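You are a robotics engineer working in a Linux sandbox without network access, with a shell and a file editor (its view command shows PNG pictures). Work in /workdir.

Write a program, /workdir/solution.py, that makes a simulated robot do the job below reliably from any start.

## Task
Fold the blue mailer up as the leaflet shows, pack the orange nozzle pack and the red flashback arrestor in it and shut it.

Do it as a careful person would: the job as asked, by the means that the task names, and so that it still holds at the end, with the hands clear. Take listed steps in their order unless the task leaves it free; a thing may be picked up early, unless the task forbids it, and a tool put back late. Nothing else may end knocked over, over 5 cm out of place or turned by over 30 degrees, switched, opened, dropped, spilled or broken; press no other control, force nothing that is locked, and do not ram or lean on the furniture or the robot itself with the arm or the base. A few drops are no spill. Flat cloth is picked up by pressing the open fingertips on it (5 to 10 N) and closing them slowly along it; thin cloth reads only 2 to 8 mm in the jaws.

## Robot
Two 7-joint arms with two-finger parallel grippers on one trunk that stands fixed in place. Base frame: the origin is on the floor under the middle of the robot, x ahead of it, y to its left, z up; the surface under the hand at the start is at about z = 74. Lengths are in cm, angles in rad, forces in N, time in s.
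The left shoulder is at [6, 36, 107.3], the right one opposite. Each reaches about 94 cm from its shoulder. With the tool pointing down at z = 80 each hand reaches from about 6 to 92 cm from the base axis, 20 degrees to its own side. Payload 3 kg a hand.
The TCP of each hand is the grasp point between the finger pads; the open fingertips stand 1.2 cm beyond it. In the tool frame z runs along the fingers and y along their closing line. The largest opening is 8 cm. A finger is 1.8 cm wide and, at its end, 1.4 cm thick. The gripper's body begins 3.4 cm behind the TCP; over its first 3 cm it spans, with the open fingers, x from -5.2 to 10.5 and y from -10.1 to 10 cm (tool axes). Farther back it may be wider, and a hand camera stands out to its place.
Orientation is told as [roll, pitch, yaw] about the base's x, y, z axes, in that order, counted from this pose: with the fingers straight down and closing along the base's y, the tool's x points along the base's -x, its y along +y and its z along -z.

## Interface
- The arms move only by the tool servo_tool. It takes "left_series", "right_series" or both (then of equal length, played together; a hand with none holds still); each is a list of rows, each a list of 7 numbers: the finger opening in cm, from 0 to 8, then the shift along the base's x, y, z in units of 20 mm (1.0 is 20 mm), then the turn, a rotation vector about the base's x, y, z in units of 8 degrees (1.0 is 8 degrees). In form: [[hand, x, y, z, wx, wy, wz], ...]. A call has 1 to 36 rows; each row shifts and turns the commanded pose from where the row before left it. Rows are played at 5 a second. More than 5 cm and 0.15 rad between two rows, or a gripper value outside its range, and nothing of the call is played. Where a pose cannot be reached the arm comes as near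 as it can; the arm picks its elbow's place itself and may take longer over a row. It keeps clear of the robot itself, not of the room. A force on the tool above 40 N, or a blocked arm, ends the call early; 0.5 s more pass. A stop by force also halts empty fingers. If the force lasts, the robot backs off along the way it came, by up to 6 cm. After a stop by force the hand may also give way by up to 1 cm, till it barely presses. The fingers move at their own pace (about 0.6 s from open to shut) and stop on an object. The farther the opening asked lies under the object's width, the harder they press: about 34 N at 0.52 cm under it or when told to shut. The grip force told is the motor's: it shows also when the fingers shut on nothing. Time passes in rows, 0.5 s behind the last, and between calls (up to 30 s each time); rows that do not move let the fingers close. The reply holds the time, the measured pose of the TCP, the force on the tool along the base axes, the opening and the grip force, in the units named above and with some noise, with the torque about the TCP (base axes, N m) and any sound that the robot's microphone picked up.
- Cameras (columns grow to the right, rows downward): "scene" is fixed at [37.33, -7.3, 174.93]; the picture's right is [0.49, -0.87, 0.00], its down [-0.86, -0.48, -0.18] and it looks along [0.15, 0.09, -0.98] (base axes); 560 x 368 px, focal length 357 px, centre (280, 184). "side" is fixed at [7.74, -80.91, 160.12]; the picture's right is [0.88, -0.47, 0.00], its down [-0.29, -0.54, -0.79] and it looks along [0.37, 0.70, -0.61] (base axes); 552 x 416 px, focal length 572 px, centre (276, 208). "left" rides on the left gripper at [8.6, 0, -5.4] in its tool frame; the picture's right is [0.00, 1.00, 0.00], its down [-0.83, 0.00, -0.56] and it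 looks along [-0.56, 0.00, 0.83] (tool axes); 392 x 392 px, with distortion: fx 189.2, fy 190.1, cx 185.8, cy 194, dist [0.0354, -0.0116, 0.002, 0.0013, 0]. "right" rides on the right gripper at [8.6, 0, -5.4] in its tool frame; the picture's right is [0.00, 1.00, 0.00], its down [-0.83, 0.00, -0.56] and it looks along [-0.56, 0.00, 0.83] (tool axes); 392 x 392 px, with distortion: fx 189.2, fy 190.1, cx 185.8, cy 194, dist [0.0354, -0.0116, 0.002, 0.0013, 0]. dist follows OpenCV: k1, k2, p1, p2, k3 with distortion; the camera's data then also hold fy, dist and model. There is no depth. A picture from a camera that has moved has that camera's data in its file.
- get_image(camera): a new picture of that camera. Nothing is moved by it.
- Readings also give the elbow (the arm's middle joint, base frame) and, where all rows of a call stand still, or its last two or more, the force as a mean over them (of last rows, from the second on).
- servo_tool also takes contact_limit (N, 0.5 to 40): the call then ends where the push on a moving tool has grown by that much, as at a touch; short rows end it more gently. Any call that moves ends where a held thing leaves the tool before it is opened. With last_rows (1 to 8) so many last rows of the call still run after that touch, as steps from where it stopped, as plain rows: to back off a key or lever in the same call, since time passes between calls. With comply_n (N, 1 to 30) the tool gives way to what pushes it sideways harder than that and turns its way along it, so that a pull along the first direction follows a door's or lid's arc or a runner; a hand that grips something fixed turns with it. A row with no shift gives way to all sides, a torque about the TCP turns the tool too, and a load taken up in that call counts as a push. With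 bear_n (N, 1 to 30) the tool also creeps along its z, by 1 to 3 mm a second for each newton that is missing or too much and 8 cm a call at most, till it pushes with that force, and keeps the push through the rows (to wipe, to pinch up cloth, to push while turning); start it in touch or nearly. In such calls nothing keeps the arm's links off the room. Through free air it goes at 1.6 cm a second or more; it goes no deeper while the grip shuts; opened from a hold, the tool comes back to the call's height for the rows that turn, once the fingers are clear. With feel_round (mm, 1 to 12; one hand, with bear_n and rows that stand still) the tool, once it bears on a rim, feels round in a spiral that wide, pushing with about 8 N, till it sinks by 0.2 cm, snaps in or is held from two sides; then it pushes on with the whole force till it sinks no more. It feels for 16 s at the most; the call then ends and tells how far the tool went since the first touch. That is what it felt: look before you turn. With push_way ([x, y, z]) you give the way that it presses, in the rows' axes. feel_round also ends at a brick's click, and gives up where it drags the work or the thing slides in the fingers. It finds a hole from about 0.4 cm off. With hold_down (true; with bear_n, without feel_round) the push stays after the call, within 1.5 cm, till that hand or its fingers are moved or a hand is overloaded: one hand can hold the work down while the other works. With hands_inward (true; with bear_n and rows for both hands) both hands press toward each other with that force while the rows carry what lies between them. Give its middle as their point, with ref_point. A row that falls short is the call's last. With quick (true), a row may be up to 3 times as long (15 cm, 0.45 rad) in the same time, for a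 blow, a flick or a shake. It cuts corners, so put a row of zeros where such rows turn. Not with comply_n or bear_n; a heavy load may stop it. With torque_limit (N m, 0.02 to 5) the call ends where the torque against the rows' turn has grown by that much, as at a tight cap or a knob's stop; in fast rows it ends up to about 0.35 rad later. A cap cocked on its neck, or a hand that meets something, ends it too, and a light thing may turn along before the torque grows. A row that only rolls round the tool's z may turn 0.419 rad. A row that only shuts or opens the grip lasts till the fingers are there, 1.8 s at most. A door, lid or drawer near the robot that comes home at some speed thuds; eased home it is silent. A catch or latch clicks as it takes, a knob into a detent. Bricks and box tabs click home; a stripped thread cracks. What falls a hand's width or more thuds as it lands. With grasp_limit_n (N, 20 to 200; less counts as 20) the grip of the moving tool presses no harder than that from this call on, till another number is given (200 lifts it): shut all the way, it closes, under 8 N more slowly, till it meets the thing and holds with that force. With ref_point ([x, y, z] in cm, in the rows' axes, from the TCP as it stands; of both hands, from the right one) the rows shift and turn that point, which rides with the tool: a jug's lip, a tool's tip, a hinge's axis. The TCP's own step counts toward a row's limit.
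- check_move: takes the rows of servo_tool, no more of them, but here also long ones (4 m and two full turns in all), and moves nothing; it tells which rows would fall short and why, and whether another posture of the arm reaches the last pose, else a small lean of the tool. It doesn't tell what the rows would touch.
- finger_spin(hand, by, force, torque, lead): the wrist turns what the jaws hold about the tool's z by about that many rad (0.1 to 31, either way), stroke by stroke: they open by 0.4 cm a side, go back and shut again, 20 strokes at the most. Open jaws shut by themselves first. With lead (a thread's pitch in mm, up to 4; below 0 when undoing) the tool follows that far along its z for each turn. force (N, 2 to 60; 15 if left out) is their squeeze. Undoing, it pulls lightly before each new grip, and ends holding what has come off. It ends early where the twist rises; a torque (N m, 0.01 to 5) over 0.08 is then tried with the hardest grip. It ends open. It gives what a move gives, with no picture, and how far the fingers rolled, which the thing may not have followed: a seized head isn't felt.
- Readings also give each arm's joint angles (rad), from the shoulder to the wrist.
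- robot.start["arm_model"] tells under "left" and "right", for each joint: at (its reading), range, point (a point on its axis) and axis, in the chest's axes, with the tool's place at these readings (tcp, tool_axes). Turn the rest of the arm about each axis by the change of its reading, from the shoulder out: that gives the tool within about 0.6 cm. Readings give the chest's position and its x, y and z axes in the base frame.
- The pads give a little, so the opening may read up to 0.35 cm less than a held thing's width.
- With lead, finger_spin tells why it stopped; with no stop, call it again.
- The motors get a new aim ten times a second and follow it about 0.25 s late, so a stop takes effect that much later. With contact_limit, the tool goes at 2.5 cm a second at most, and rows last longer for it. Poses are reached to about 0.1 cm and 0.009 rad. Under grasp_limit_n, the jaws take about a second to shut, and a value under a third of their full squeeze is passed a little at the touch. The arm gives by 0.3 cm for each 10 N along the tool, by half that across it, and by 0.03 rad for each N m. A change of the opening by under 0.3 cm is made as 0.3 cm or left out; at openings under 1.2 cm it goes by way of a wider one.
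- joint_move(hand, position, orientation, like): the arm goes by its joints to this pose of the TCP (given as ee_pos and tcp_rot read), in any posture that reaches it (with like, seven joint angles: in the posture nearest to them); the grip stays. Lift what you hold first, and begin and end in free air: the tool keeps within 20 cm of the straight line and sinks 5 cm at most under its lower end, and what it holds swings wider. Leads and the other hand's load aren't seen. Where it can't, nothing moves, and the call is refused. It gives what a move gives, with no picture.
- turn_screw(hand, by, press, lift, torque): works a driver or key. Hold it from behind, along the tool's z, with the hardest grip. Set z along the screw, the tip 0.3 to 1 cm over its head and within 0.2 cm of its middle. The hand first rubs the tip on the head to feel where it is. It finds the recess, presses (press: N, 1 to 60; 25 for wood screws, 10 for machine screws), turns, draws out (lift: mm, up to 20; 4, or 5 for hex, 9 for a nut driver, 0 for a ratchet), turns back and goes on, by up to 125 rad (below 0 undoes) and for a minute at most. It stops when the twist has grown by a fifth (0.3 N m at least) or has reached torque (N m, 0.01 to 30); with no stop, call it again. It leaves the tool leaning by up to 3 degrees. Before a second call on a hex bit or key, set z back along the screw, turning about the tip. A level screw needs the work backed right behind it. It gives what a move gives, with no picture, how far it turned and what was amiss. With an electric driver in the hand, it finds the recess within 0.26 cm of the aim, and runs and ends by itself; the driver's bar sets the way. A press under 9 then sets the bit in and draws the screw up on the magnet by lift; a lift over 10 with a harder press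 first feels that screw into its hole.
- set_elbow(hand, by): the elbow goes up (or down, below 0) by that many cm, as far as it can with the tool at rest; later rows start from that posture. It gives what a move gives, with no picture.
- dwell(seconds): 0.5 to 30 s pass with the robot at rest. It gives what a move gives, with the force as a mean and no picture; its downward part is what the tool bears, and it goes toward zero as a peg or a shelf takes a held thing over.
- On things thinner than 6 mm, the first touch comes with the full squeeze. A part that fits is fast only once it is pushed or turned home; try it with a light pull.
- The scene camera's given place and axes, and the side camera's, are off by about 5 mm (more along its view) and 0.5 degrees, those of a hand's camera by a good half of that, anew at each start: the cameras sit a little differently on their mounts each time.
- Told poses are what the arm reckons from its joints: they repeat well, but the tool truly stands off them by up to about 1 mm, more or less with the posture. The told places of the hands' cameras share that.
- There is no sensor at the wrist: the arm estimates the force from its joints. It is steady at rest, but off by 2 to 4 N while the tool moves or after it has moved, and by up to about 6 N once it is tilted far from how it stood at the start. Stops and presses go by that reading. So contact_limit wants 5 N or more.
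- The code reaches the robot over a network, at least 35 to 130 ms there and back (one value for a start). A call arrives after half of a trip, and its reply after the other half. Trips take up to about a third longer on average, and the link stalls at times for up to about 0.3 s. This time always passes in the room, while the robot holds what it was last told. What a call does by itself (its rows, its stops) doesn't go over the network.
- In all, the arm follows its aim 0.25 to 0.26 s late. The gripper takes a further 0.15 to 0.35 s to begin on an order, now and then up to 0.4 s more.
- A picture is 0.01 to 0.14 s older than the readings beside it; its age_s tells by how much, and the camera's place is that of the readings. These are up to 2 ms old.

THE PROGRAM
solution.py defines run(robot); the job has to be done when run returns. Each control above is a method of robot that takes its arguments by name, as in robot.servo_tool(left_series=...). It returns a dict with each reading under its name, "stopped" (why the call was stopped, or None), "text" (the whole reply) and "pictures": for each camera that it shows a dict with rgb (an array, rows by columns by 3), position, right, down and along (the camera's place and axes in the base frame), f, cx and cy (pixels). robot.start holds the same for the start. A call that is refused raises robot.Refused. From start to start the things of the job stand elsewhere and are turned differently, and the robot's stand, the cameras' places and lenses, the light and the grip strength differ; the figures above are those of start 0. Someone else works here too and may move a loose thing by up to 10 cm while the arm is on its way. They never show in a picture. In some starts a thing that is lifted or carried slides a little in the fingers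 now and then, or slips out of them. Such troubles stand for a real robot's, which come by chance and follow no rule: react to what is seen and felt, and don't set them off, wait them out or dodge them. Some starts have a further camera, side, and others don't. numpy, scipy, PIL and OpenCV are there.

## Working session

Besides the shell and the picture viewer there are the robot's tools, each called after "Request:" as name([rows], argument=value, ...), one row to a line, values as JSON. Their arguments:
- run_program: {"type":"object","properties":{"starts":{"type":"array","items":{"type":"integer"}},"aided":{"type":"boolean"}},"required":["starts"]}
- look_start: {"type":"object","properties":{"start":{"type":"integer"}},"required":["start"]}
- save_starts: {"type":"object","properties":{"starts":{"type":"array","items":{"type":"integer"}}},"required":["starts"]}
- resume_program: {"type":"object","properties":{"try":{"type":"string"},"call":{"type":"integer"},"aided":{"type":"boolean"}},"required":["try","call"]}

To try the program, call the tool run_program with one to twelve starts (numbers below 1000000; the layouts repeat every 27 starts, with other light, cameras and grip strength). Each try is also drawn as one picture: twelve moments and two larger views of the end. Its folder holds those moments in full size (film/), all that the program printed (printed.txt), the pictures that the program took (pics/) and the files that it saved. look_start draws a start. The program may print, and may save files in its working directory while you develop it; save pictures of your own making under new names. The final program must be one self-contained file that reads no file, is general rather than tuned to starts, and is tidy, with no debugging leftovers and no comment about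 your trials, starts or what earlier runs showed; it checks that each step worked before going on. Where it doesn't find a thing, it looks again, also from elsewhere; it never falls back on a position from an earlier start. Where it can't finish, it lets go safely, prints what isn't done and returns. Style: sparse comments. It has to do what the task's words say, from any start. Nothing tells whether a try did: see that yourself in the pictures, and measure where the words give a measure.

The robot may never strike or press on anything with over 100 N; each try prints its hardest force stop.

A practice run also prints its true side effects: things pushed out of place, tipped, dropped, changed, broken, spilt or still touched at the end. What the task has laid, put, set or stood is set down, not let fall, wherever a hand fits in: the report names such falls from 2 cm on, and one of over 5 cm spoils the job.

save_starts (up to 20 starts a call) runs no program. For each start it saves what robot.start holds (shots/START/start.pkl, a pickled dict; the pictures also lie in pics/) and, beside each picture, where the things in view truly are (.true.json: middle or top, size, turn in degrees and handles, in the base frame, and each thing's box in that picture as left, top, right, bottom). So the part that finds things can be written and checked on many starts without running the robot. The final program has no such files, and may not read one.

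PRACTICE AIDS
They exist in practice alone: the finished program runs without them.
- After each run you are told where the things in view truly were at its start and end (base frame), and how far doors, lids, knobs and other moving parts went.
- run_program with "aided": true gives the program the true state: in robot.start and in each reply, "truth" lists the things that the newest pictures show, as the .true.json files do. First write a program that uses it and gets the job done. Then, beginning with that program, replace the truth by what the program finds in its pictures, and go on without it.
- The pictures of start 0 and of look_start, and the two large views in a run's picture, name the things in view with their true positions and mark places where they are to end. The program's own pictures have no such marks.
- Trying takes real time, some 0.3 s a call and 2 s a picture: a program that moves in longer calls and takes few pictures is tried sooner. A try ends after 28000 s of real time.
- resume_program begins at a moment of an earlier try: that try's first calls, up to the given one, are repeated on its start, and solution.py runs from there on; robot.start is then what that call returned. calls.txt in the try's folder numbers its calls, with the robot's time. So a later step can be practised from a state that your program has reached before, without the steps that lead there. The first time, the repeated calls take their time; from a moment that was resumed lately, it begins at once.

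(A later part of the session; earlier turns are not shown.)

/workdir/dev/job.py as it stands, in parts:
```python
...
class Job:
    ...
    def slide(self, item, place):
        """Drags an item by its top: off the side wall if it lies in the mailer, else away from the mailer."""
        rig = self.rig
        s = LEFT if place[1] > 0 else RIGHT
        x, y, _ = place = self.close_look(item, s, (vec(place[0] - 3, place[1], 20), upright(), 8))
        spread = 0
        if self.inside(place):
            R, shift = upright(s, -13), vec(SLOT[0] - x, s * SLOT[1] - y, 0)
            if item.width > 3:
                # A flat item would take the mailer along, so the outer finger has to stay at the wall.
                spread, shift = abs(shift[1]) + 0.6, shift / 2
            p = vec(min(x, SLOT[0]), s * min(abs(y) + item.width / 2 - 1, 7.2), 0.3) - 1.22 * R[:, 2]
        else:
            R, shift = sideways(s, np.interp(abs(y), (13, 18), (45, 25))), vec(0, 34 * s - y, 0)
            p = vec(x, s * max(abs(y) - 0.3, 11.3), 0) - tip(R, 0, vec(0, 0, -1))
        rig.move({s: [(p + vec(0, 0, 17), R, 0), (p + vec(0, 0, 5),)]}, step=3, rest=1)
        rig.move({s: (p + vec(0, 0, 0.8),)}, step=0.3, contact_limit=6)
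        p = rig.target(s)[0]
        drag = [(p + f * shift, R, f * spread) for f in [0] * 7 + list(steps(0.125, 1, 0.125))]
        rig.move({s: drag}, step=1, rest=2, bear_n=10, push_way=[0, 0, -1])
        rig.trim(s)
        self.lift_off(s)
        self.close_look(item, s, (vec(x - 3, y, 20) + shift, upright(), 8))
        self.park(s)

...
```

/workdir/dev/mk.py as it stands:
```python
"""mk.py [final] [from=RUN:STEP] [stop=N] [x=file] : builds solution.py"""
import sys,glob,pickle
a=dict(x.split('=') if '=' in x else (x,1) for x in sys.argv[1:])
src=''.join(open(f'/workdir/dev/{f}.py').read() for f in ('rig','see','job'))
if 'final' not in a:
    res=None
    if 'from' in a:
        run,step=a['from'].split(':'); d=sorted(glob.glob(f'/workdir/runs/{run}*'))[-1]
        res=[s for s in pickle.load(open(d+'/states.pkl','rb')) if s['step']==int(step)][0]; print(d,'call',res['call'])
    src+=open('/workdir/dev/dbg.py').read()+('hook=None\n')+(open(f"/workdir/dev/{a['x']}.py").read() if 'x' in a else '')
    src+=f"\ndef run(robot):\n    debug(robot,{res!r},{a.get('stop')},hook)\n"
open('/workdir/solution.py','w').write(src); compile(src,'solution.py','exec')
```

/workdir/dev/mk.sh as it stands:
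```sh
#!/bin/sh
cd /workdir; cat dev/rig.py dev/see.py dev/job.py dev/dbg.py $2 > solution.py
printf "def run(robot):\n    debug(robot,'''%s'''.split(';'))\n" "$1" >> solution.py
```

```bash
cd /workdir; d=$(ls -d runs/*_start155 | tail -1); echo $d; grep -vE "look:|take:|changed by as|pinch|has_m" $d/marks.txt | cut -c1-170 | head -40
```

```text
runs/072_start155
[0] start F=90 B=89 Lid=-34 lO=90 lT=88 lI=91 rO=90 rT=89 rI=91 @57.8,8.0,-0.1 y1 ora[ 6.8 37.7  0.8] y86 t0 red[  9.8 -33.5   0.9] y42 t0
== 7 pack the nozzle pack call 2 clock 455 real 1
[7] view:548 rBe=90
   close nozzle pack [ 7.24 37.63 85.5 ] true [ 7.19 37.58] 85
   close nozzle pack [ 7.08 37.71 85.59] true [ 7.19 37.58] 85
[12] - ora[-0.7 23.  11.3] y1 t0
[13] - ora[-0.6  6.8  7.4] y1 t0
[14] - ora[-0.6  6.8  1.1] y1 t0
[23] view:548 rFe=90
[24] view:548 lBe=90
   close nozzle pack [-0.01  6.8   1.61] true [-0.5   6.78] 0
[30] slide:1000 ora[-0.2  3.2  1.1] y1 t0
   close nozzle pack [0.37 3.17 0.31] true [0.06 3.08] 0
   packed nozzle pack [0.24 3.72 1.26]
== 8 pack the flashback arrestor call 38 clock 512 real 52
   close flashback arrestor [  9.33 -33.52  40.37] true [  9.61 -33.49] 42
   close flashback arrestor [  9.45 -33.46  41.66] true [  9.61 -33.49] 42
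[48] - red[ -0.2 -23.   11.3] y1 t0
[49] - red[-0.3 -7.8  7.4] y0 t0
[50] - red[-0.3 -7.8  1.2] y0 t0
   packed nozzle pack [ 0.24  3.74 -0.27]
   close flashback arrestor [-0.57 -7.66  3.32] true [-0.31 -7.89] 0
[63] slide:1000 red[ 0.7 -6.1  1.2] y-1 t120
   close flashback arrestor [ 0.44 -6.11 -1.69] true [ 0.69 -6.19] -1
[79] square_up:695 @56.5,7.9,-0.1 y0 ora[-0.2  3.2  1.1] y0 t0 red[ 0.7 -6.2  1.2] y-1 t120
   packed nozzle pack [ 0.28  3.79 -2.91]
   close flashback arrestor [ 0.52 -6.1  -2.69] true [ 0.75 -6.23] -1
[93] slide:1000 red[ 0.9 -4.6  1.2] y-1 t166
   close flashback arrestor [ 0.74 -4.83 -2.38] true [ 0.95 -4.93] -1
   packed flashback arrestor [ 0.83 -5.33 -6.97]
== end call 101 clock 601 real 137 F=90 B=89 Lid=-34 T=-0 lFe=90 lBe=90 lO=90 lT=88 lI=91 lW=-0 rFe=90 rBe=90 rO=90 rT=89 rI=91 rW=-0
```

```bash
cd /workdir; python3 - <<'E'
p='dev/job.py'; s=open(p).read()
s=s.replace("spread, shift = abs(shift[1]) + 0.6, shift / 2","spread, shift = abs(shift[1]) + 0.4, shift * (1, 0.5, 1)")
open(p,'w').write(s)
E
cp dev/job.py dev/job_073.py; python3 dev/mk.py
```

```text
(no output)
```

Request:
run_program(starts=[170,171,172,173,174,175,176,177,178,179], aided=true)

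```text
start 170: the program ran to its end; ended at 708 s after 309 calls; force stops 3, the hardest at 40 N; side effects: none; picture: runs/073_start170/film.png
truly, at the start (base frame, cm): blue mailer middle [57.5, 8.0, 74.1], turned -90.0 degrees; orange nozzle pack middle [63.2, 42.4, 74.9], turned 72.0 degrees; blue mailer inside top [57.9, 8.0, 74.3], turned -90.0 degrees; red flashback arrestor middle [63.6, -29.0, 75.0], turned -111.0 degrees; blue mailer left inner wall middle [57.5, 27.9, 74.1], turned to 0.0 degrees (shut 90.0, open 0.0); blue mailer left wall top middle [57.5, 24.5, 74.1], turned to 0.0 degrees (shut 90.0, open 0.0); blue mailer left outer wall middle [57.5, 21.0, 74.1], turned to 0.0 degrees (shut 90.0, open 0.0); blue mailer left front ear middle [48.3, 20.2, 74.1], turned to -0.0 degrees (shut 90.0, open 0.0); blue mailer right inner wall middle [57.5, -11.9, 74.1], turned to 0.0 degrees (shut 90.0, open 0.0); blue mailer left back ear middle [66.7, 20.2, 74.1], turned to 0.0 degrees (shut 90.0, open 0.0); blue mailer right wall top middle [57.5, -8.5, 74.1], turned to 0.0 degrees (shut 90.0, open 0.0); blue mailer right back ear middle [66.7, -4.2, 74.1], turned to 0.0 degrees (shut 90.0, open 0.0); blue mailer right outer wall middle [57.5, -5.0, 74.1], turned to 0.0 degrees (shut 90.0, open 0.0); blue mailer right lid wing middle [76.0, -3.0, 74.1], turned to 0.0 degrees (shut 90.0, open 0.0); blue mailer front wall middle [48.2, 8.0, 74.1], turned to 0.0 degrees (shut 90.0, open 0.0); blue mailer left lid wing middle [76.0, 19.0, 74.1], turned to 0.0 degrees (shut 90.0, open 0.0)
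truly, at the end (base frame, cm): blue mailer middle [57.0, 7.9, 74.1], turned -92.0 degrees; orange nozzle pack middle [57.2, 11.8, 75.2], turned 0.0 degrees; blue mailer inside top [57.4, 7.9, 74.3], turned -92.0 degrees; red flashback arrestor middle [56.4, 4.2, 75.3], turned 177.0 degrees; blue mailer right wall top middle [56.6, -1.6, 80.5], turned to 87.3 degrees (shut 90.0, open 0.0); blue mailer left wall top middle [57.3, 17.5, 80.5], turned to 84.3 degrees (shut 90.0, open 0.0); blue mailer right front ear middle [53.2, -1.4, 77.2], turned to 89.5 degrees (shut 90.0, open 0.0); blue mailer left front ear middle [53.9, 17.6, 77.2], turned to 89.5 degrees (shut 90.0, open 0.0); blue mailer right outer wall middle [56.6, -1.9, 77.3], turned to 89.6 degrees (shut 90.0, open 0.0); blue mailer right lid wing middle [56.7, -0.2, 78.0], turned to 103.0 degrees (shut 90.0, open 0.0); blue mailer right inner wall middle [56.7, -1.2, 77.4], turned to 92.1 degrees (shut 90.0, open 0.0); blue mailer left outer wall middle [57.3, 17.8, 77.3], turned to 89.6 degrees (shut 90.0, open 0.0); blue mailer left lid wing middle [57.3, 16.1, 78.0], turned to 103.2 degrees (shut 90.0, open 0.0); blue mailer left inner wall middle [57.3, 17.1, 77.4], turned to 95.0 degrees (shut 90.0, open 0.0); blue mailer right back ear middle [60.0, -1.7, 77.1], turned to 89.6 degrees (shut 90.0, open 0.0); blue mailer left back ear middle [60.7, 17.3, 77.1], turned to 89.6 degrees (shut 90.0, open 0.0)
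truly, parts that move: blue mailer left inner wall turns from 90 (shut) to 0 (open) degrees: 0 at the start, 0 to 109.3 on the way, 95 at the end; blue mailer left wall top turns from 90 (shut) to 0 (open) degrees: 0 at the start, -0.5 to 90.1 on the way, 84.3 at the end; blue mailer left outer wall turns from 90 (shut) to 0 (open) degrees: 0 at the start, 0 to 90.7 on the way, 89.6 at the end; blue mailer left front ear turns from 90 (shut) to 0 (open) degrees: -0 at the start, -12.3 to 165.5 on the way, 89.5 at the end; blue mailer right inner wall turns from 90 (shut) to 0 (open) degrees: 0 at the start, 0 to 106.2 on the way, 92.1 at the end; blue mailer left back ear turns from 90 (shut) to 0 (open) degrees: 0 at the start, -75 to 164.5 on the way, 89.6 at the end; blue mailer right wall top turns from 90 (shut) to 0 (open) degrees: 0 at the start, -0.3 to 99.1 on the way, 87.3 at the end; blue mailer right back ear turns from 90 (shut) to 0 (open) degrees: 0 at the start, -75 to 165.2 on the way, 89.6 at the end

start 171: the program ran to its end; ended at 916 s after 402 calls; force stops 0; side effects: none; picture: runs/073_start171/film.png
truly, at the start (base frame, cm): blue mailer middle [52.5, -2.0, 74.1], turned -90.0 degrees; orange nozzle pack middle [57.5, 35.9, 74.9], turned 31.0 degrees; blue mailer inside top [52.9, -2.0, 74.3], turned -90.0 degrees; red flashback arrestor middle [61.8, -31.5, 75.0], turned -169.0 degrees; blue mailer right inner wall middle [52.5, -21.9, 74.1], turned to 0.0 degrees (shut 90.0, open 0.0); blue mailer right wall top middle [52.5, -18.5, 74.1], turned to 0.0 degrees (shut 90.0, open 0.0); blue mailer right back ear middle [61.7, -14.2, 74.1], turned to 0.0 degrees (shut 90.0, open 0.0); blue mailer right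 outer wall middle [52.5, -15.0, 74.1], turned to 0.0 degrees (shut 90.0, open 0.0); blue mailer left inner wall middle [52.5, 17.9, 74.1], turned to 0.0 degrees (shut 90.0, open 0.0); blue mailer right lid wing middle [71.0, -13.0, 74.1], turned to 0.0 degrees (shut 90.0, open 0.0); blue mailer left wall top middle [52.5, 14.5, 74.1], turned to 0.0 degrees (shut 90.0, open 0.0); blue mailer left outer wall middle [52.5, 11.0, 74.1], turned to 0.0 degrees (shut 90.0, open 0.0); blue mailer right front ear middle [43.3, -14.2, 74.1], turned to -0.0 degrees (shut 90.0, open 0.0); blue mailer left front ear middle [43.3, 10.3, 74.1], turned to -0.0 degrees (shut 90.0, open 0.0); blue mailer left back ear middle [61.7, 10.3, 74.1], turned to 0.0 degrees (shut 90.0, open 0.0); blue mailer back wall middle [61.8, -2.0, 74.1], turned to -0.0 degrees (shut 90.0, open 0.0)
truly, at the end (base frame, cm): blue mailer middle [56.4, 0.1, 74.1], turned -92.0 degrees; orange nozzle pack middle [56.8, 3.7, 75.2], turned 1.0 degrees; blue mailer inside top [56.8, 0.0, 74.3], turned -92.0 degrees; red flashback arrestor middle [56.0, -3.9, 75.3], turned 177.0 degrees; blue mailer right wall top middle [56.1, -9.5, 80.5], turned to 88.0 degrees (shut 90.0, open 0.0); blue mailer left wall top middle [56.7, 9.6, 80.5], turned to 86.4 degrees (shut 90.0, open 0.0); blue mailer right front ear middle [52.7, -9.3, 77.2], turned to 89.5 degrees (shut 90.0, open 0.0); blue mailer left front ear middle [53.3, 9.7, 77.2], turned to 89.5 degrees (shut 90.0, open 0.0); blue mailer right lid wing middle [56.1, -8.1, 78.1], turned to 103.1 degrees (shut 90.0, open 0.0); blue mailer right outer wall middle [56.1, -9.8, 77.3], turned to 89.6 degrees (shut 90.0, open 0.0); blue mailer left lid wing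 middle [56.7, 8.2, 78.1], turned to 103.2 degrees (shut 90.0, open 0.0); blue mailer left outer wall middle [56.7, 9.9, 77.3], turned to 89.6 degrees (shut 90.0, open 0.0); blue mailer right inner wall middle [56.1, -9.1, 77.4], turned to 91.3 degrees (shut 90.0, open 0.0); blue mailer left inner wall middle [56.7, 9.2, 77.4], turned to 93.0 degrees (shut 90.0, open 0.0); blue mailer right back ear middle [59.5, -9.6, 77.1], turned to 89.6 degrees (shut 90.0, open 0.0); blue mailer left back ear middle [60.1, 9.5, 77.1], turned to 89.6 degrees (shut 90.0, open 0.0)
truly, parts that move: blue mailer right inner wall turns from 90 (shut) to 0 (open) degrees: 0 at the start, 0 to 106.8 on the way, 91.3 at the end; blue mailer right wall top turns from 90 (shut) to 0 (open) degrees: 0 at the start, -0.4 to 99.2 on the way, 88 at the end; blue mailer right back ear turns from 90 (shut) to 0 (open) degrees: 0 at the start, -78.8 to 164.4 on the way, 89.6 at the end; blue mailer right outer wall turns from 90 (shut) to 0 (open) degrees: 0 at the start, 0 to 90.5 on the way, 89.6 at the end; blue mailer left inner wall turns from 90 (shut) to 0 (open) degrees: 0 at the start, 0 to 109.6 on the way, 93 at the end; blue mailer right lid wing turns from 90 (shut) to 0 (open) degrees: 0 at the start, -0.5 to 172 on the way, 103.1 at the end; blue mailer left wall top turns from 90 (shut) to 0 (open) degrees: 0 at the start, -0.4 to 97.7 on the way, 86.4 at the end; blue mailer left outer wall turns from 90 (shut) to 0 (open) degrees: 0 at the start, 0 to 90.8 on the way, 89.6 at the end

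start 172: the program ran to its end; ended at 754 s after 318 calls; force stops 0; side effects: none; picture: runs/073_start172/film.png
truly, at the start (base frame, cm): blue mailer middle [52.5, -2.0, 74.1], turned -90.0 degrees; orange nozzle pack middle [61.9, 35.4, 74.9], turned 32.0 degrees; blue mailer inside top [52.9, -2.0, 74.3], turned -90.0 degrees; red flashback arrestor middle [58.1, -40.1, 75.0], turned -107.0 degrees; blue mailer right inner wall middle [52.5, -21.9, 74.1], turned to 0.0 degrees (shut 90.0, open 0.0); blue mailer right wall top middle [52.5, -18.5, 74.1], turned to 0.0 degrees (shut 90.0, open 0.0); blue mailer left inner wall middle [52.5, 17.9, 74.1], turned to 0.0 degrees (shut 90.0, open 0.0); blue mailer left wall top middle [52.5, 14.5, 74.1], turned to 0.0 degrees (shut 90.0, open 0.0); blue mailer right back ear middle [61.7, -14.2, 74.1], turned to 0.0 degrees (shut 90.0, open 0.0); blue mailer left outer wall middle [52.5, 11.0, 74.1], turned to 0.0 degrees (shut 90.0, open 0.0); blue mailer right outer wall middle [52.5, -15.0, 74.1], turned to 0.0 degrees (shut 90.0, open 0.0); blue mailer left front ear middle [43.3, 10.3, 74.1], turned to -0.0 degrees (shut 90.0, open 0.0); blue mailer left back ear middle [61.7, 10.3, 74.1], turned to 0.0 degrees (shut 90.0, open 0.0); blue mailer right lid wing middle [71.0, -13.0, 74.1], turned to 0.0 degrees (shut 90.0, open 0.0); blue mailer right front ear middle [43.3, -14.2, 74.1], turned to -0.0 degrees (shut 90.0, open 0.0); blue mailer front wall middle [43.2, -2.0, 74.1], turned to 0.0 degrees (shut 90.0, open 0.0)
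truly, at the end (base frame, cm): blue mailer middle [54.0, -0.9, 74.1], turned -87.0 degrees; orange nozzle pack middle [54.4, 2.9, 75.2], turned 4.0 degrees; blue mailer inside top [54.4, -0.9, 74.3], turned -87.0 degrees; red flashback arrestor middle [53.8, -5.0, 75.3], turned -179.0 degrees; blue mailer left wall top middle [53.5, 8.6, 80.5], turned to 87.0 degrees (shut 90.0, open 0.0); blue mailer right wall top middle [54.4, -10.4, 80.5], turned to 88.6 degrees (shut 90.0, open 0.0); blue mailer right front ear middle [51.0, -10.6, 77.2], turned to 89.5 degrees (shut 90.0, open 0.0); blue mailer left front ear middle [50.1, 8.4, 77.2], turned to 89.5 degrees (shut 90.0, open 0.0); blue mailer left lid wing middle [53.6, 7.3, 78.1], turned to 103.1 degrees (shut 90.0, open 0.0); blue mailer left outer wall middle [53.5, 8.9, 77.3], turned to 89.6 degrees (shut 90.0, open 0.0); blue mailer right lid wing middle [54.4, -9.1, 78.1], turned to 103.0 degrees (shut 90.0, open 0.0); blue mailer right outer wall middle [54.5, -10.7, 77.3], turned to 89.6 degrees (shut 90.0, open 0.0); blue mailer left inner wall middle [53.5, 8.2, 77.4], turned to 92.3 degrees (shut 90.0, open 0.0); blue mailer right inner wall middle [54.4, -10.0, 77.4], turned to 90.8 degrees (shut 90.0, open 0.0); blue mailer left back ear middle [56.9, 8.8, 77.1], turned to 89.6 degrees (shut 90.0, open 0.0); blue mailer right back ear middle [57.8, -10.2, 77.1], turned to 89.6 degrees (shut 90.0, open 0.0)
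truly, parts that move: blue mailer right inner wall turns from 90 (shut) to 0 (open) degrees: 0 at the start, 0 to 103 on the way, 90.8 at the end; blue mailer right wall top turns from 90 (shut) to 0 (open) degrees: 0 at the start, -0.4 to 99.4 on the way, 88.6 at the end; blue mailer left inner wall turns from 90 (shut) to 0 (open) degrees: 0 at the start, 0 to 101.6 on the way, 92.3 at the end; blue mailer left wall top turns from 90 (shut) to 0 (open) degrees: 0 at the start, -0.4 to 94.9 on the way, 87 at the end; blue mailer right back ear turns from 90 (shut) to 0 (open) degrees: 0 at the start, -72.4 to 165 on the way, 89.6 at the end; blue mailer left outer wall turns from 90 (shut) to 0 (open) degrees: 0 at the start, 0 to 90.7 on the way, 89.6 at the end; blue mailer right outer wall turns from 90 (shut) to 0 (open) degrees: 0 at the start, 0 to 90.5 on the way, 89.6 at the end; blue mailer left front ear turns from 90 (shut) to 0 (open) degrees: -0 at the start, -8.6 to 165.8 on the way, 89.5 at the end

start 173: the program ran to its end; ended at 711 s after 306 calls; force stops 0; side effects: none; picture: runs/073_start173/film.png
truly, at the start (base frame, cm): blue mailer middle [52.5, 8.0, 74.1], turned -90.0 degrees; orange nozzle pack middle [59.2, 41.4, 74.9], turned 6.0 degrees; blue mailer inside top [52.9, 8.0, 74.3], turned -90.0 degrees; red flashback arrestor middle [62.7, -22.8, 75.0], turned -110.0 degrees; blue mailer right inner wall middle [52.5, -11.9, 74.1], turned to 0.0 degrees (shut 90.0, open 0.0); blue mailer right wall top middle [52.5, -8.5, 74.1], turned to 0.0 degrees (shut 90.0, open 0.0); blue mailer right outer wall middle [52.5, -5.0, 74.1], turned to 0.0 degrees (shut 90.0, open 0.0); blue mailer right back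 ear middle [61.7, -4.2, 74.1], turned to 0.0 degrees (shut 90.0, open 0.0); blue mailer right front ear middle [43.3, -4.2, 74.1], turned to -0.0 degrees (shut 90.0, open 0.0); blue mailer left front ear middle [43.3, 20.2, 74.1], turned to -0.0 degrees (shut 90.0, open 0.0); blue mailer left wall top middle [52.5, 24.5, 74.1], turned to 0.0 degrees (shut 90.0, open 0.0); blue mailer left inner wall middle [52.5, 27.9, 74.1], turned to 0.0 degrees (shut 90.0, open 0.0); blue mailer left outer wall middle [52.5, 21.0, 74.1], turned to 0.0 degrees (shut 90.0, open 0.0); blue mailer right lid wing middle [71.0, -3.0, 74.1], turned to 0.0 degrees (shut 90.0, open 0.0); blue mailer left back ear middle [61.7, 20.2, 74.1], turned to 0.0 degrees (shut 90.0, open 0.0); blue mailer front wall middle [43.2, 8.0, 74.1], turned to 0.0 degrees (shut 90.0, open 0.0)
truly, at the end (base frame, cm): blue mailer middle [52.9, 8.2, 74.1], turned -90.0 degrees; orange nozzle pack middle [53.6, 12.1, 75.2], turned -3.0 degrees; blue mailer inside top [53.3, 8.2, 74.3], turned -90.0 degrees; blue mailer right wall top middle [52.9, -1.3, 80.5], turned to 88.5 degrees (shut 90.0, open 0.0); blue mailer left wall top middle [52.9, 17.8, 80.5], turned to 85.2 degrees (shut 90.0, open 0.0); blue mailer right front ear middle [49.4, -1.3, 77.2], turned to 89.5 degrees (shut 90.0, open 0.0); blue mailer left front ear middle [49.4, 17.8, 77.2], turned to 89.5 degrees (shut 90.0, open 0.0); blue mailer right lid wing middle [52.8, 0.1, 78.1], turned to 103.0 degrees (shut 90.0, open 0.0); blue mailer right outer wall middle [52.9, -1.6, 77.3], turned to 89.6 degrees (shut 90.0, open 0.0); blue mailer left lid wing middle [52.9, 16.4, 78.1], turned to 103.2 degrees (shut 90.0, open 0.0); blue mailer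 right inner wall middle [52.9, -0.9, 77.4], turned to 90.9 degrees (shut 90.0, open 0.0); blue mailer left outer wall middle [52.9, 18.1, 77.3], turned to 89.6 degrees (shut 90.0, open 0.0); blue mailer left inner wall middle [52.9, 17.4, 77.4], turned to 94.2 degrees (shut 90.0, open 0.0); blue mailer right back ear middle [56.2, -1.3, 77.1], turned to 89.6 degrees (shut 90.0, open 0.0); blue mailer left back ear middle [56.2, 17.8, 77.1], turned to 89.6 degrees (shut 90.0, open 0.0); blue mailer lid middle [52.9, 8.2, 80.4], turned to 89.6 degrees (shut 90.0, open 0.0)
truly, parts that move: blue mailer right inner wall turns from 90 (shut) to 0 (open) degrees: 0 at the start, 0 to 108.8 on the way, 90.9 at the end; blue mailer right wall top turns from 90 (shut) to 0 (open) degrees: 0 at the start, -0.4 to 99.3 on the way, 88.5 at the end; blue mailer right outer wall turns from 90 (shut) to 0 (open) degrees: 0 at the start, -0.1 to 90.5 on the way, 89.6 at the end; blue mailer right back ear turns from 90 (shut) to 0 (open) degrees: 0 at the start, -78.9 to 164.7 on the way, 89.6 at the end; blue mailer right front ear turns from 90 (shut) to 0 (open) degrees: -0 at the start, -13 to 165.6 on the way, 89.5 at the end; blue mailer left front ear turns from 90 (shut) to 0 (open) degrees: -0 at the start, -13 to 165.8 on the way, 89.5 at the end; blue mailer left wall top turns from 90 (shut) to 0 (open) degrees: 0 at the start, -0.4 to 98.6 on the way, 85.2 at the end; blue mailer left inner wall turns from 90 (shut) to 0 (open) degrees: 0 at the start, 0 to 110.7 on the way, 94.2 at the end

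start 174: the program ran to its end; ended at 766 s after 324 calls; force stops 2, the hardest at 40 N; side effects: none; picture: runs/073_start174/film.png
truly, at the start (base frame, cm): blue mailer middle [53.3, 8.1, 74.1], turned -90.0 degrees; orange nozzle pack middle [60.6, 40.2, 74.9], turned 165.0 degrees; blue mailer inside top [53.7, 8.1, 74.3], turned -90.0 degrees; red flashback arrestor middle [63.0, -29.8, 75.0], turned -168.0 degrees; blue mailer left front ear middle [44.0, 20.2, 74.1], turned to -0.0 degrees (shut 90.0, open 0.0); blue mailer left outer wall middle [53.2, 21.1, 74.1], turned to 0.0 degrees (shut 90.0, open 0.0); blue mailer left wall top middle [53.2, 24.6, 74.1], turned to 0.0 degrees (shut 90.0, open 0.0); blue mailer left inner wall middle [53.2, 28.0, 74.1], turned to 0.0 degrees (shut 90.0, open 0.0); blue mailer right inner wall middle [53.4, -11.8, 74.1], turned to 0.0 degrees (shut 90.0, open 0.0); blue mailer right wall top middle [53.4, -8.4, 74.1], turned to 0.0 degrees (shut 90.0, open 0.0); blue mailer front wall middle [44.0, 8.0, 74.1], turned to 0.0 degrees (shut 90.0, open 0.0); blue mailer left back ear middle [62.4, 20.4, 74.1], turned to 0.0 degrees (shut 90.0, open 0.0); blue mailer right outer wall middle [53.4, -4.9, 74.1], turned to 0.0 degrees (shut 90.0, open 0.0); blue mailer right front ear middle [44.2, -4.2, 74.1], turned to -0.0 degrees (shut 90.0, open 0.0); blue mailer right back ear middle [62.5, -4.1, 74.1], turned to 0.0 degrees (shut 90.0, open 0.0); blue mailer back wall middle [62.6, 8.1, 74.1], turned to -0.0 degrees (shut 90.0, open 0.0)
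truly, at the end (base frame, cm): blue mailer middle [53.4, 8.3, 74.1], turned -90.0 degrees; orange nozzle pack middle [53.6, 12.1, 75.2], turned -178.0 degrees; blue mailer inside top [53.8, 8.3, 74.3], turned -90.0 degrees; red flashback arrestor middle [52.8, 4.6, 75.3], turned 179.0 degrees; blue mailer right wall top middle [53.4, -1.2, 80.5], turned to 88.1 degrees (shut 90.0, open 0.0); blue mailer left wall top middle [53.5, 17.8, 80.5], turned to 86.8 degrees (shut 90.0, open 0.0); blue mailer right front ear middle [49.9, -1.2, 77.2], turned to 89.5 degrees (shut 90.0, open 0.0); blue mailer left front ear middle [50.0, 17.8, 77.2], turned to 89.5 degrees (shut 90.0, open 0.0); blue mailer right outer wall middle [53.4, -1.6, 77.3], turned to 89.6 degrees (shut 90.0, open 0.0); blue mailer right lid wing middle [53.4, 0.1, 78.0], turned to 103.1 degrees (shut 90.0, open 0.0); blue mailer right inner wall middle [53.4, -0.9, 77.4], turned to 91.3 degrees (shut 90.0, open 0.0); blue mailer left outer wall middle [53.5, 18.1, 77.3], turned to 89.6 degrees (shut 90.0, open 0.0); blue mailer left lid wing middle [53.5, 16.5, 78.0], turned to 103.2 degrees (shut 90.0, open 0.0); blue mailer left inner wall middle [53.5, 17.4, 77.4], turned to 92.6 degrees (shut 90.0, open 0.0); blue mailer right back ear middle [56.7, -1.2, 77.1], turned to 89.6 degrees (shut 90.0, open 0.0); blue mailer left back ear middle [56.8, 17.8, 77.1], turned to 89.6 degrees (shut 90.0, open 0.0)
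truly, parts that move: blue mailer left front ear turns from 90 (shut) to 0 (open) degrees: -0 at the start, -6.5 to 165.5 on the way, 89.5 at the end; blue mailer left outer wall turns from 90 (shut) to 0 (open) degrees: 0 at the start, 0 to 90.7 on the way, 89.6 at the end; blue mailer left wall top turns from 90 (shut) to 0 (open) degrees: 0 at the start, -0.5 to 98.4 on the way, 86.8 at the end; blue mailer left inner wall turns from 90 (shut) to 0 (open) degrees: 0 at the start, 0 to 100.6 on the way, 92.6 at the end; blue mailer right inner wall turns from 90 (shut) to 0 (open) degrees: 0 at the start, 0 to 106.5 on the way, 91.3 at the end; blue mailer right wall top turns from 90 (shut) to 0 (open) degrees: 0 at the start, -0.5 to 99.2 on the way, 88.1 at the end; blue mailer front wall turns from 90 (shut) to 0 (open) degrees: 0 at the start, 0 to 138 on the way, 89.5 at the end; blue mailer left back ear turns from 90 (shut) to 0 (open) degrees: 0 at the start, -78.1 to 164.5 on the way, 89.6 at the end

start 175: the program ran to its end; ended at 718 s after 309 calls; force stops 0; side effects: none; picture: runs/073_start175/film.png
truly, at the start (base frame, cm): blue mailer middle [52.5, 8.0, 74.1], turned -90.0 degrees; orange nozzle pack middle [58.2, 45.4, 74.9], turned -33.0 degrees; blue mailer inside top [52.9, 8.0, 74.3], turned -90.0 degrees; red flashback arrestor middle [62.9, -29.1, 75.0], turned -24.0 degrees; blue mailer left inner wall middle [52.5, 27.9, 74.1], turned to 0.0 degrees (shut 90.0, open 0.0); blue mailer left wall top middle [52.5, 24.5, 74.1], turned to 0.0 degrees (shut 90.0, open 0.0); blue mailer left front ear middle [43.3, 20.3, 74.1], turned to -0.0 degrees (shut 90.0, open 0.0); blue mailer left outer wall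 middle [52.5, 21.0, 74.1], turned to 0.0 degrees (shut 90.0, open 0.0); blue mailer left back ear middle [61.7, 20.3, 74.1], turned to 0.0 degrees (shut 90.0, open 0.0); blue mailer front wall middle [43.2, 8.0, 74.1], turned to 0.0 degrees (shut 90.0, open 0.0); blue mailer right inner wall middle [52.5, -11.9, 74.1], turned to 0.0 degrees (shut 90.0, open 0.0); blue mailer right wall top middle [52.5, -8.5, 74.1], turned to 0.0 degrees (shut 90.0, open 0.0); blue mailer right outer wall middle [52.5, -5.0, 74.1], turned to 0.0 degrees (shut 90.0, open 0.0); blue mailer right back ear middle [61.7, -4.2, 74.1], turned to 0.0 degrees (shut 90.0, open 0.0); blue mailer right front ear middle [43.3, -4.2, 74.1], turned to -0.0 degrees (shut 90.0, open 0.0); blue mailer left lid wing middle [71.0, 19.1, 74.1], turned to 0.0 degrees (shut 90.0, open 0.0)
truly, at the end (base frame, cm): blue mailer middle [54.4, 8.2, 74.1], turned -87.0 degrees; orange nozzle pack middle [54.6, 11.9, 75.2], turned 4.0 degrees; blue mailer inside top [54.8, 8.2, 74.3], turned -87.0 degrees; red flashback arrestor middle [55.1, 4.4, 75.3], turned 1.0 degrees; blue mailer right wall top middle [54.9, -1.3, 80.5], turned to 88.3 degrees (shut 90.0, open 0.0); blue mailer left wall top middle [53.9, 17.7, 80.5], turned to 88.9 degrees (shut 90.0, open 0.0); blue mailer right outer wall middle [54.9, -1.6, 77.3], turned to 89.6 degrees (shut 90.0, open 0.0); blue mailer left outer wall middle [53.9, 18.1, 77.3], turned to 89.6 degrees (shut 90.0, open 0.0); blue mailer right lid wing middle [54.9, 0.1, 78.0], turned to 103.0 degrees (shut 90.0, open 0.0); blue mailer right inner wall middle [54.8, -0.9, 77.4], turned to 91.1 degrees (shut 90.0, open 0.0); blue mailer left back ear middle [57.3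, 17.9, 77.1], turned to 89.5 degrees (shut 90.0, open 0.0); blue mailer left lid wing middle [54.1, 16.4, 78.0], turned to 103.2 degrees (shut 90.0, open 0.0); blue mailer right back ear middle [58.2, -1.1, 77.1], turned to 89.5 degrees (shut 90.0, open 0.0); blue mailer left inner wall middle [54.0, 17.4, 77.4], turned to 90.5 degrees (shut 90.0, open 0.0); blue mailer right front ear middle [51.4, -1.4, 77.2], turned to 89.5 degrees (shut 90.0, open 0.0); blue mailer left front ear middle [50.5, 17.6, 77.2], turned to 89.5 degrees (shut 90.0, open 0.0)
truly, parts that move: blue mailer left inner wall turns from 90 (shut) to 0 (open) degrees: 0 at the start, 0 to 110.2 on the way, 90.5 at the end; blue mailer left wall top turns from 90 (shut) to 0 (open) degrees: 0 at the start, -0.5 to 98.7 on the way, 88.9 at the end; blue mailer left front ear turns from 90 (shut) to 0 (open) degrees: -0 at the start, -14.3 to 164.7 on the way, 89.5 at the end; blue mailer left outer wall turns from 90 (shut) to 0 (open) degrees: 0 at the start, 0 to 90.7 on the way, 89.6 at the end; blue mailer left back ear turns from 90 (shut) to 0 (open) degrees: 0 at the start, -78.5 to 164.9 on the way, 89.5 at the end; blue mailer front wall turns from 90 (shut) to 0 (open) degrees: 0 at the start, 0 to 141.7 on the way, 89.5 at the end; blue mailer right inner wall turns from 90 (shut) to 0 (open) degrees: 0 at the start, 0 to 104.4 on the way, 91.1 at the end; blue mailer right wall top turns from 90 (shut) to 0 (open) degrees: 0 at the start, -0.4 to 99.4 on the way, 88.3 at the end

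start 176: the program ran to its end; ended at 681 s after 293 calls; force stops 0; side effects: none; picture: runs/073_start176/film.png
truly, at the start (base frame, cm): blue mailer middle [57.5, 8.0, 74.1], turned -90.0 degrees; orange nozzle pack middle [67.6, 44.5, 74.9], turned 163.0 degrees; blue mailer inside top [57.9, 8.0, 74.3], turned -90.0 degrees; red flashback arrestor middle [66.4, -25.0, 75.0], turned -104.0 degrees; blue mailer left inner wall middle [57.5, 27.9, 74.1], turned to 0.0 degrees (shut 90.0, open 0.0); blue mailer left wall top middle [57.5, 24.5, 74.1], turned to 0.0 degrees (shut 90.0, open 0.0); blue mailer left outer wall middle [57.5, 21.0, 74.1], turned to 0.0 degrees (shut 90.0, open 0.0); blue mailer left back ear middle [66.7, 20.2, 74.1], turned to 0.0 degrees (shut 90.0, open 0.0); blue mailer right inner wall middle [57.5, -11.9, 74.1], turned to 0.0 degrees (shut 90.0, open 0.0); blue mailer left front ear middle [48.3, 20.2, 74.1], turned to -0.0 degrees (shut 90.0, open 0.0); blue mailer right wall top middle [57.5, -8.5, 74.1], turned to 0.0 degrees (shut 90.0, open 0.0); blue mailer left lid wing middle [76.0, 19.0, 74.1], turned to 0.0 degrees (shut 90.0, open 0.0); blue mailer right outer wall middle [57.5, -5.0, 74.1], turned to 0.0 degrees (shut 90.0, open 0.0); blue mailer right back ear middle [66.7, -4.2, 74.1], turned to 0.0 degrees (shut 90.0, open 0.0); blue mailer right front ear middle [48.3, -4.2, 74.1], turned to -0.0 degrees (shut 90.0, open 0.0); blue mailer back wall middle [66.8, 8.0, 74.1], turned to -0.0 degrees (shut 90.0, open 0.0)
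truly, at the end (base frame, cm): blue mailer middle [58.2, 8.1, 74.1], turned -90.0 degrees; orange nozzle pack middle [58.5, 11.9, 75.2], turned -179.0 degrees; blue mailer inside top [58.6, 8.1, 74.3], turned -90.0 degrees; red flashback arrestor middle [57.8, 4.2, 75.3], turned 178.0 degrees; blue mailer right wall top middle [58.2, -1.4, 80.5], turned to 86.1 degrees (shut 90.0, open 0.0); blue mailer left wall top middle [58.2, 17.7, 80.5], turned to 88.9 degrees (shut 90.0, open 0.0); blue mailer right outer wall middle [58.2, -1.7, 77.3], turned to 89.6 degrees (shut 90.0, open 0.0); blue mailer left outer wall middle [58.2, 18.0, 77.3], turned to 89.6 degrees (shut 90.0, open 0.0); blue mailer right lid wing middle [58.2, 0.0, 78.0], turned to 103.1 degrees (shut 90.0, open 0.0); blue mailer left lid wing middle [58.2, 16.3, 78.0], turned to 103.2 degrees (shut 90.0, open 0.0); blue mailer right inner wall middle [58.2, -1.0, 77.4], turned to 93.2 degrees (shut 90.0, open 0.0); blue mailer right back ear middle [61.5, -1.4, 77.1], turned to 89.6 degrees (shut 90.0, open 0.0); blue mailer left inner wall middle [58.2, 17.3, 77.4], turned to 90.4 degrees (shut 90.0, open 0.0); blue mailer left back ear middle [61.5, 17.6, 77.1], turned to 89.6 degrees (shut 90.0, open 0.0); blue mailer right front ear middle [54.7, -1.4, 77.2], turned to 89.5 degrees (shut 90.0, open 0.0); blue mailer left front ear middle [54.8, 17.7, 77.2], turned to 89.5 degrees (shut 90.0, open 0.0)
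truly, parts that move: blue mailer left inner wall turns from 90 (shut) to 0 (open) degrees: 0 at the start, 0 to 103.8 on the way, 90.4 at the end; blue mailer left wall top turns from 90 (shut) to 0 (open) degrees: 0 at the start, -0.4 to 98.5 on the way, 88.9 at the end; blue mailer left outer wall turns from 90 (shut) to 0 (open) degrees: 0 at the start, 0 to 90.7 on the way, 89.6 at the end; blue mailer left back ear turns from 90 (shut) to 0 (open) degrees: 0 at the start, -78.9 to 164.4 on the way, 89.6 at the end; blue mailer right inner wall turns from 90 (shut) to 0 (open) degrees: 0 at the start, 0 to 105.4 on the way, 93.2 at the end; blue mailer left front ear turns from 90 (shut) to 0 (open) degrees: -0 at the start, -11.6 to 165.3 on the way, 89.5 at the end; blue mailer right wall top turns from 90 (shut) to 0 (open) degrees: 0 at the start, -0.4 to 99.2 on the way, 86.1 at the end; blue mailer left lid wing turns from 90 (shut) to 0 (open) degrees: 0 at the start, -3.4 to 172 on the way, 103.2 at the end

start 177: the program ran to its end; ended at 668 s after 288 calls; force stops 0; side effects: none; picture: runs/073_start177/film.png
truly, at the start (base frame, cm): blue mailer middle [52.5, 3.0, 74.1], turned -90.0 degrees; orange nozzle pack middle [62.3, 40.4, 74.9], turned -94.0 degrees; blue mailer inside top [52.9, 3.0, 74.3], turned -90.0 degrees; red flashback arrestor middle [63.2, -30.4, 75.0], turned 146.0 degrees; blue mailer left inner wall middle [52.5, 22.9, 74.1], turned to 0.0 degrees (shut 90.0, open 0.0); blue mailer left wall top middle [52.5, 19.5, 74.1], turned to 0.0 degrees (shut 90.0, open 0.0); blue mailer left outer wall middle [52.5, 16.0, 74.1], turned to 0.0 degrees (shut 90.0, open 0.0); blue mailer left front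 ear middle [43.3, 15.2, 74.1], turned to -0.0 degrees (shut 90.0, open 0.0); blue mailer left back ear middle [61.7, 15.2, 74.1], turned to 0.0 degrees (shut 90.0, open 0.0); blue mailer right wall top middle [52.5, -13.5, 74.1], turned to 0.0 degrees (shut 90.0, open 0.0); blue mailer right inner wall middle [52.5, -16.9, 74.1], turned to 0.0 degrees (shut 90.0, open 0.0); blue mailer right outer wall middle [52.5, -10.0, 74.1], turned to 0.0 degrees (shut 90.0, open 0.0); blue mailer right back ear middle [61.7, -9.2, 74.1], turned to 0.0 degrees (shut 90.0, open 0.0); blue mailer right front ear middle [43.3, -9.2, 74.1], turned to -0.0 degrees (shut 90.0, open 0.0); blue mailer right lid wing middle [71.0, -8.0, 74.1], turned to 0.0 degrees (shut 90.0, open 0.0); blue mailer front wall middle [43.2, 3.0, 74.1], turned to 0.0 degrees (shut 90.0, open 0.0)
truly, at the end (base frame, cm): blue mailer middle [53.4, 2.5, 74.1], turned -88.0 degrees; orange nozzle pack middle [53.4, 6.4, 75.2], turned -176.0 degrees; blue mailer inside top [53.8, 2.5, 74.3], turned -88.0 degrees; red flashback arrestor middle [53.2, -1.3, 75.3], turned -178.0 degrees; blue mailer left wall top middle [53.0, 12.0, 80.5], turned to 87.9 degrees (shut 90.0, open 0.0); blue mailer right wall top middle [53.8, -7.0, 80.5], turned to 87.7 degrees (shut 90.0, open 0.0); blue mailer right front ear middle [50.3, -7.1, 77.2], turned to 89.5 degrees (shut 90.0, open 0.0); blue mailer left front ear middle [49.6, 11.9, 77.2], turned to 89.5 degrees (shut 90.0, open 0.0); blue mailer left outer wall middle [53.0, 12.3, 77.3], turned to 89.6 degrees (shut 90.0, open 0.0); blue mailer right outer wall middle [53.8, -7.3, 77.3], turned to 89.6 degrees (shut 90.0, open 0.0); blue mailer right lid wing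 middle [53.7, -5.7, 78.0], turned to 103.0 degrees (shut 90.0, open 0.0); blue mailer left lid wing middle [53.1, 10.7, 78.0], turned to 103.2 degrees (shut 90.0, open 0.0); blue mailer left inner wall middle [53.0, 11.6, 77.4], turned to 91.5 degrees (shut 90.0, open 0.0); blue mailer right inner wall middle [53.7, -6.6, 77.4], turned to 91.7 degrees (shut 90.0, open 0.0); blue mailer left back ear middle [56.3, 12.1, 77.1], turned to 89.6 degrees (shut 90.0, open 0.0); blue mailer right back ear middle [57.1, -6.9, 77.1], turned to 89.6 degrees (shut 90.0, open 0.0)
truly, parts that move: blue mailer left inner wall turns from 90 (shut) to 0 (open) degrees: 0 at the start, 0 to 106.7 on the way, 91.5 at the end; blue mailer left wall top turns from 90 (shut) to 0 (open) degrees: 0 at the start, -0.4 to 99 on the way, 87.9 at the end; blue mailer left outer wall turns from 90 (shut) to 0 (open) degrees: 0 at the start, 0 to 90.6 on the way, 89.6 at the end; blue mailer left front ear turns from 90 (shut) to 0 (open) degrees: -0 at the start, -13.8 to 164.3 on the way, 89.5 at the end; blue mailer left back ear turns from 90 (shut) to 0 (open) degrees: 0 at the start, -78.9 to 164.2 on the way, 89.6 at the end; blue mailer right wall top turns from 90 (shut) to 0 (open) degrees: 0 at the start, -0.4 to 99.2 on the way, 87.7 at the end; blue mailer right inner wall turns from 90 (shut) to 0 (open) degrees: 0 at the start, 0 to 106.4 on the way, 91.7 at the end; blue mailer right outer wall turns from 90 (shut) to 0 (open) degrees: 0 at the start, 0 to 90.6 on the way, 89.6 at the end

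start 178: the program ran to its end; ended at 735 s after 314 calls; force stops 0; side effects: none; picture: runs/073_start178/film.png
truly, at the start (base frame, cm): blue mailer middle [47.5, 8.0, 74.1], turned -90.0 degrees; orange nozzle pack middle [54.0, 41.2, 74.9], turned -80.0 degrees; blue mailer inside top [47.9, 8.0, 74.3], turned -90.0 degrees; red flashback arrestor middle [55.1, -21.2, 75.0], turned 40.0 degrees; blue mailer right outer wall middle [47.5, -5.0, 74.1], turned to 0.0 degrees (shut 90.0, open 0.0); blue mailer right wall top middle [47.5, -8.5, 74.1], turned to 0.0 degrees (shut 90.0, open 0.0); blue mailer right inner wall middle [47.5, -11.9, 74.1], turned to 0.0 degrees (shut 90.0, open 0.0); blue mailer right back ear middle [56.7, -4.2, 74.1], turned to 0.0 degrees (shut 90.0, open 0.0); blue mailer right front ear middle [38.3, -4.2, 74.1], turned to -0.0 degrees (shut 90.0, open 0.0); blue mailer back wall middle [56.8, 8.0, 74.1], turned to -0.0 degrees (shut 90.0, open 0.0); blue mailer front wall middle [38.2, 8.0, 74.1], turned to 0.0 degrees (shut 90.0, open 0.0); blue mailer left back ear middle [56.7, 20.3, 74.1], turned to 0.0 degrees (shut 90.0, open 0.0); blue mailer right lid wing middle [66.0, -3.0, 74.1], turned to 0.0 degrees (shut 90.0, open 0.0); blue mailer left lid wing middle [66.0, 19.1, 74.1], turned to 0.0 degrees (shut 90.0, open 0.0); blue mailer left inner wall middle [47.5, 27.9, 74.1], turned to 0.0 degrees (shut 90.0, open 0.0); blue mailer left wall top middle [47.5, 24.5, 74.1], turned to 0.0 degrees (shut 90.0, open 0.0)
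truly, at the end (base frame, cm): blue mailer middle [50.2, 8.0, 74.1], turned -91.0 degrees; orange nozzle pack middle [50.3, 11.8, 75.2], turned -1.0 degrees; blue mailer inside top [50.6, 8.0, 74.3], turned -91.0 degrees; red flashback arrestor middle [50.4, 4.1, 75.3], turned -3.0 degrees; blue mailer right wall top middle [50.0, -1.5, 80.5], turned to 86.8 degrees (shut 90.0, open 0.0); blue mailer left wall top middle [50.5, 17.5, 80.5], turned to 88.2 degrees (shut 90.0, open 0.0); blue mailer right front ear middle [46.6, -1.4, 77.2], turned to 89.5 degrees (shut 90.0, open 0.0); blue mailer left front ear middle [47.0, 17.6, 77.2], turned to 89.5 degrees (shut 90.0, open 0.0); blue mailer right outer wall middle [50.0, -1.8, 77.3], turned to 89.6 degrees (shut 90.0, open 0.0); blue mailer right lid wing middle [50.1, -0.2, 78.0], turned to 103.0 degrees (shut 90.0, open 0.0); blue mailer right inner wall middle [50.0, -1.1, 77.4], turned to 92.5 degrees (shut 90.0, open 0.0); blue mailer left outer wall middle [50.5, 17.9, 77.3], turned to 89.6 degrees (shut 90.0, open 0.0); blue mailer left lid wing middle [50.5, 16.2, 78.0], turned to 103.2 degrees (shut 90.0, open 0.0); blue mailer left inner wall middle [50.5, 17.1, 77.4], turned to 91.1 degrees (shut 90.0, open 0.0); blue mailer right back ear middle [53.4, -1.6, 77.1], turned to 89.6 degrees (shut 90.0, open 0.0); blue mailer left back ear middle [53.8, 17.4, 77.1], turned to 89.6 degrees (shut 90.0, open 0.0)
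truly, parts that move: blue mailer right outer wall turns from 90 (shut) to 0 (open) degrees: 0 at the start, 0 to 90.6 on the way, 89.6 at the end; blue mailer right wall top turns from 90 (shut) to 0 (open) degrees: 0 at the start, -0.5 to 99.2 on the way, 86.8 at the end; blue mailer right inner wall turns from 90 (shut) to 0 (open) degrees: 0 at the start, 0 to 116.7 on the way, 92.5 at the end; blue mailer right back ear turns from 90 (shut) to 0 (open) degrees: 0 at the start, -78.9 to 165.3 on the way, 89.6 at the end; blue mailer right front ear turns from 90 (shut) to 0 (open) degrees: -0 at the start, -12.8 to 166 on the way, 89.5 at the end; blue mailer back wall turns from 90 (shut) to 0 (open) degrees: -0 at the start, -0 to 161.8 on the way, 90.9 at the end; blue mailer front wall turns from 90 (shut) to 0 (open) degrees: 0 at the start, 0 to 141 on the way, 89.5 at the end; blue mailer left back ear turns from 90 (shut) to 0 (open) degrees: 0 at the start, -78.9 to 164.7 on the way, 89.6 at the end

start 179: the program ran to its end; ended at 746 s after 316 calls; force stops 1, the hardest at 40 N; side effects: none; picture: runs/073_start179/film.png
truly, at the start (base frame, cm): blue mailer middle [52.5, -2.0, 74.1], turned -90.0 degrees; orange nozzle pack middle [56.9, 33.8, 74.9], turned 147.0 degrees; blue mailer inside top [52.9, -2.0, 74.3], turned -90.0 degrees; red flashback arrestor middle [60.2, -34.4, 75.0], turned 78.0 degrees; blue mailer left inner wall middle [52.5, 17.9, 74.1], turned to 0.0 degrees (shut 90.0, open 0.0); blue mailer left wall top middle [52.5, 14.5, 74.1], turned to 0.0 degrees (shut 90.0, open 0.0); blue mailer right inner wall middle [52.5, -21.9, 74.1], turned to 0.0 degrees (shut 90.0, open 0.0); blue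 mailer left outer wall middle [52.5, 11.0, 74.1], turned to 0.0 degrees (shut 90.0, open 0.0); blue mailer right wall top middle [52.5, -18.5, 74.1], turned to 0.0 degrees (shut 90.0, open 0.0); blue mailer right outer wall middle [52.5, -15.0, 74.1], turned to 0.0 degrees (shut 90.0, open 0.0); blue mailer right back ear middle [61.7, -14.2, 74.1], turned to 0.0 degrees (shut 90.0, open 0.0); blue mailer left front ear middle [43.3, 10.3, 74.1], turned to -0.0 degrees (shut 90.0, open 0.0); blue mailer left back ear middle [61.7, 10.3, 74.1], turned to 0.0 degrees (shut 90.0, open 0.0); blue mailer right front ear middle [43.3, -14.2, 74.1], turned to -0.0 degrees (shut 90.0, open 0.0); blue mailer right lid wing middle [71.0, -13.0, 74.1], turned to 0.0 degrees (shut 90.0, open 0.0); blue mailer left lid wing middle [71.0, 9.1, 74.1], turned to 0.0 degrees (shut 90.0, open 0.0)
truly, at the end (base frame, cm): blue mailer middle [52.5, -0.7, 74.1], turned -91.0 degrees; orange nozzle pack middle [52.7, 3.0, 75.2], turned -180.0 degrees; blue mailer inside top [52.9, -0.7, 74.3], turned -91.0 degrees; red flashback arrestor middle [52.8, -4.6, 75.3], turned -2.0 degrees; blue mailer right wall top middle [52.4, -10.2, 80.5], turned to 88.7 degrees (shut 90.0, open 0.0); blue mailer left wall top middle [52.6, 8.9, 80.5], turned to 88.5 degrees (shut 90.0, open 0.0); blue mailer right front ear middle [49.0, -10.1, 77.2], turned to 89.5 degrees (shut 90.0, open 0.0); blue mailer left front ear middle [49.2, 8.9, 77.2], turned to 89.5 degrees (shut 90.0, open 0.0); blue mailer right outer wall middle [52.4, -10.5, 77.3], turned to 89.6 degrees (shut 90.0, open 0.0); blue mailer right lid wing middle [52.5, -8.8, 78.0], turned to 103.1 degrees (shut 90.0, open 0.0); blue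 mailer left lid wing middle [52.6, 7.5, 78.0], turned to 103.2 degrees (shut 90.0, open 0.0); blue mailer left outer wall middle [52.6, 9.2, 77.3], turned to 89.6 degrees (shut 90.0, open 0.0); blue mailer right inner wall middle [52.4, -9.8, 77.4], turned to 90.6 degrees (shut 90.0, open 0.0); blue mailer left inner wall middle [52.6, 8.5, 77.4], turned to 90.9 degrees (shut 90.0, open 0.0); blue mailer right back ear middle [55.8, -10.2, 77.1], turned to 89.6 degrees (shut 90.0, open 0.0); blue mailer left back ear middle [56.0, 8.8, 77.1], turned to 89.6 degrees (shut 90.0, open 0.0)
truly, parts that move: blue mailer left inner wall turns from 90 (shut) to 0 (open) degrees: 0 at the start, 0 to 110.7 on the way, 90.9 at the end; blue mailer left wall top turns from 90 (shut) to 0 (open) degrees: 0 at the start, -0.4 to 97.8 on the way, 88.5 at the end; blue mailer right inner wall turns from 90 (shut) to 0 (open) degrees: 0 at the start, 0 to 108 on the way, 90.6 at the end; blue mailer left outer wall turns from 90 (shut) to 0 (open) degrees: 0 at the start, 0 to 90.7 on the way, 89.6 at the end; blue mailer right wall top turns from 90 (shut) to 0 (open) degrees: 0 at the start, -0.5 to 99 on the way, 88.7 at the end; blue mailer right outer wall turns from 90 (shut) to 0 (open) degrees: 0 at the start, 0 to 90.5 on the way, 89.6 at the end; blue mailer right back ear turns from 90 (shut) to 0 (open) degrees: 0 at the start, -74.3 to 164 on the way, 89.6 at the end; blue mailer left front ear turns from 90 (shut) to 0 (open) degrees: -0 at the start, -11.9 to 170.5 on the way, 89.5 at the end
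```

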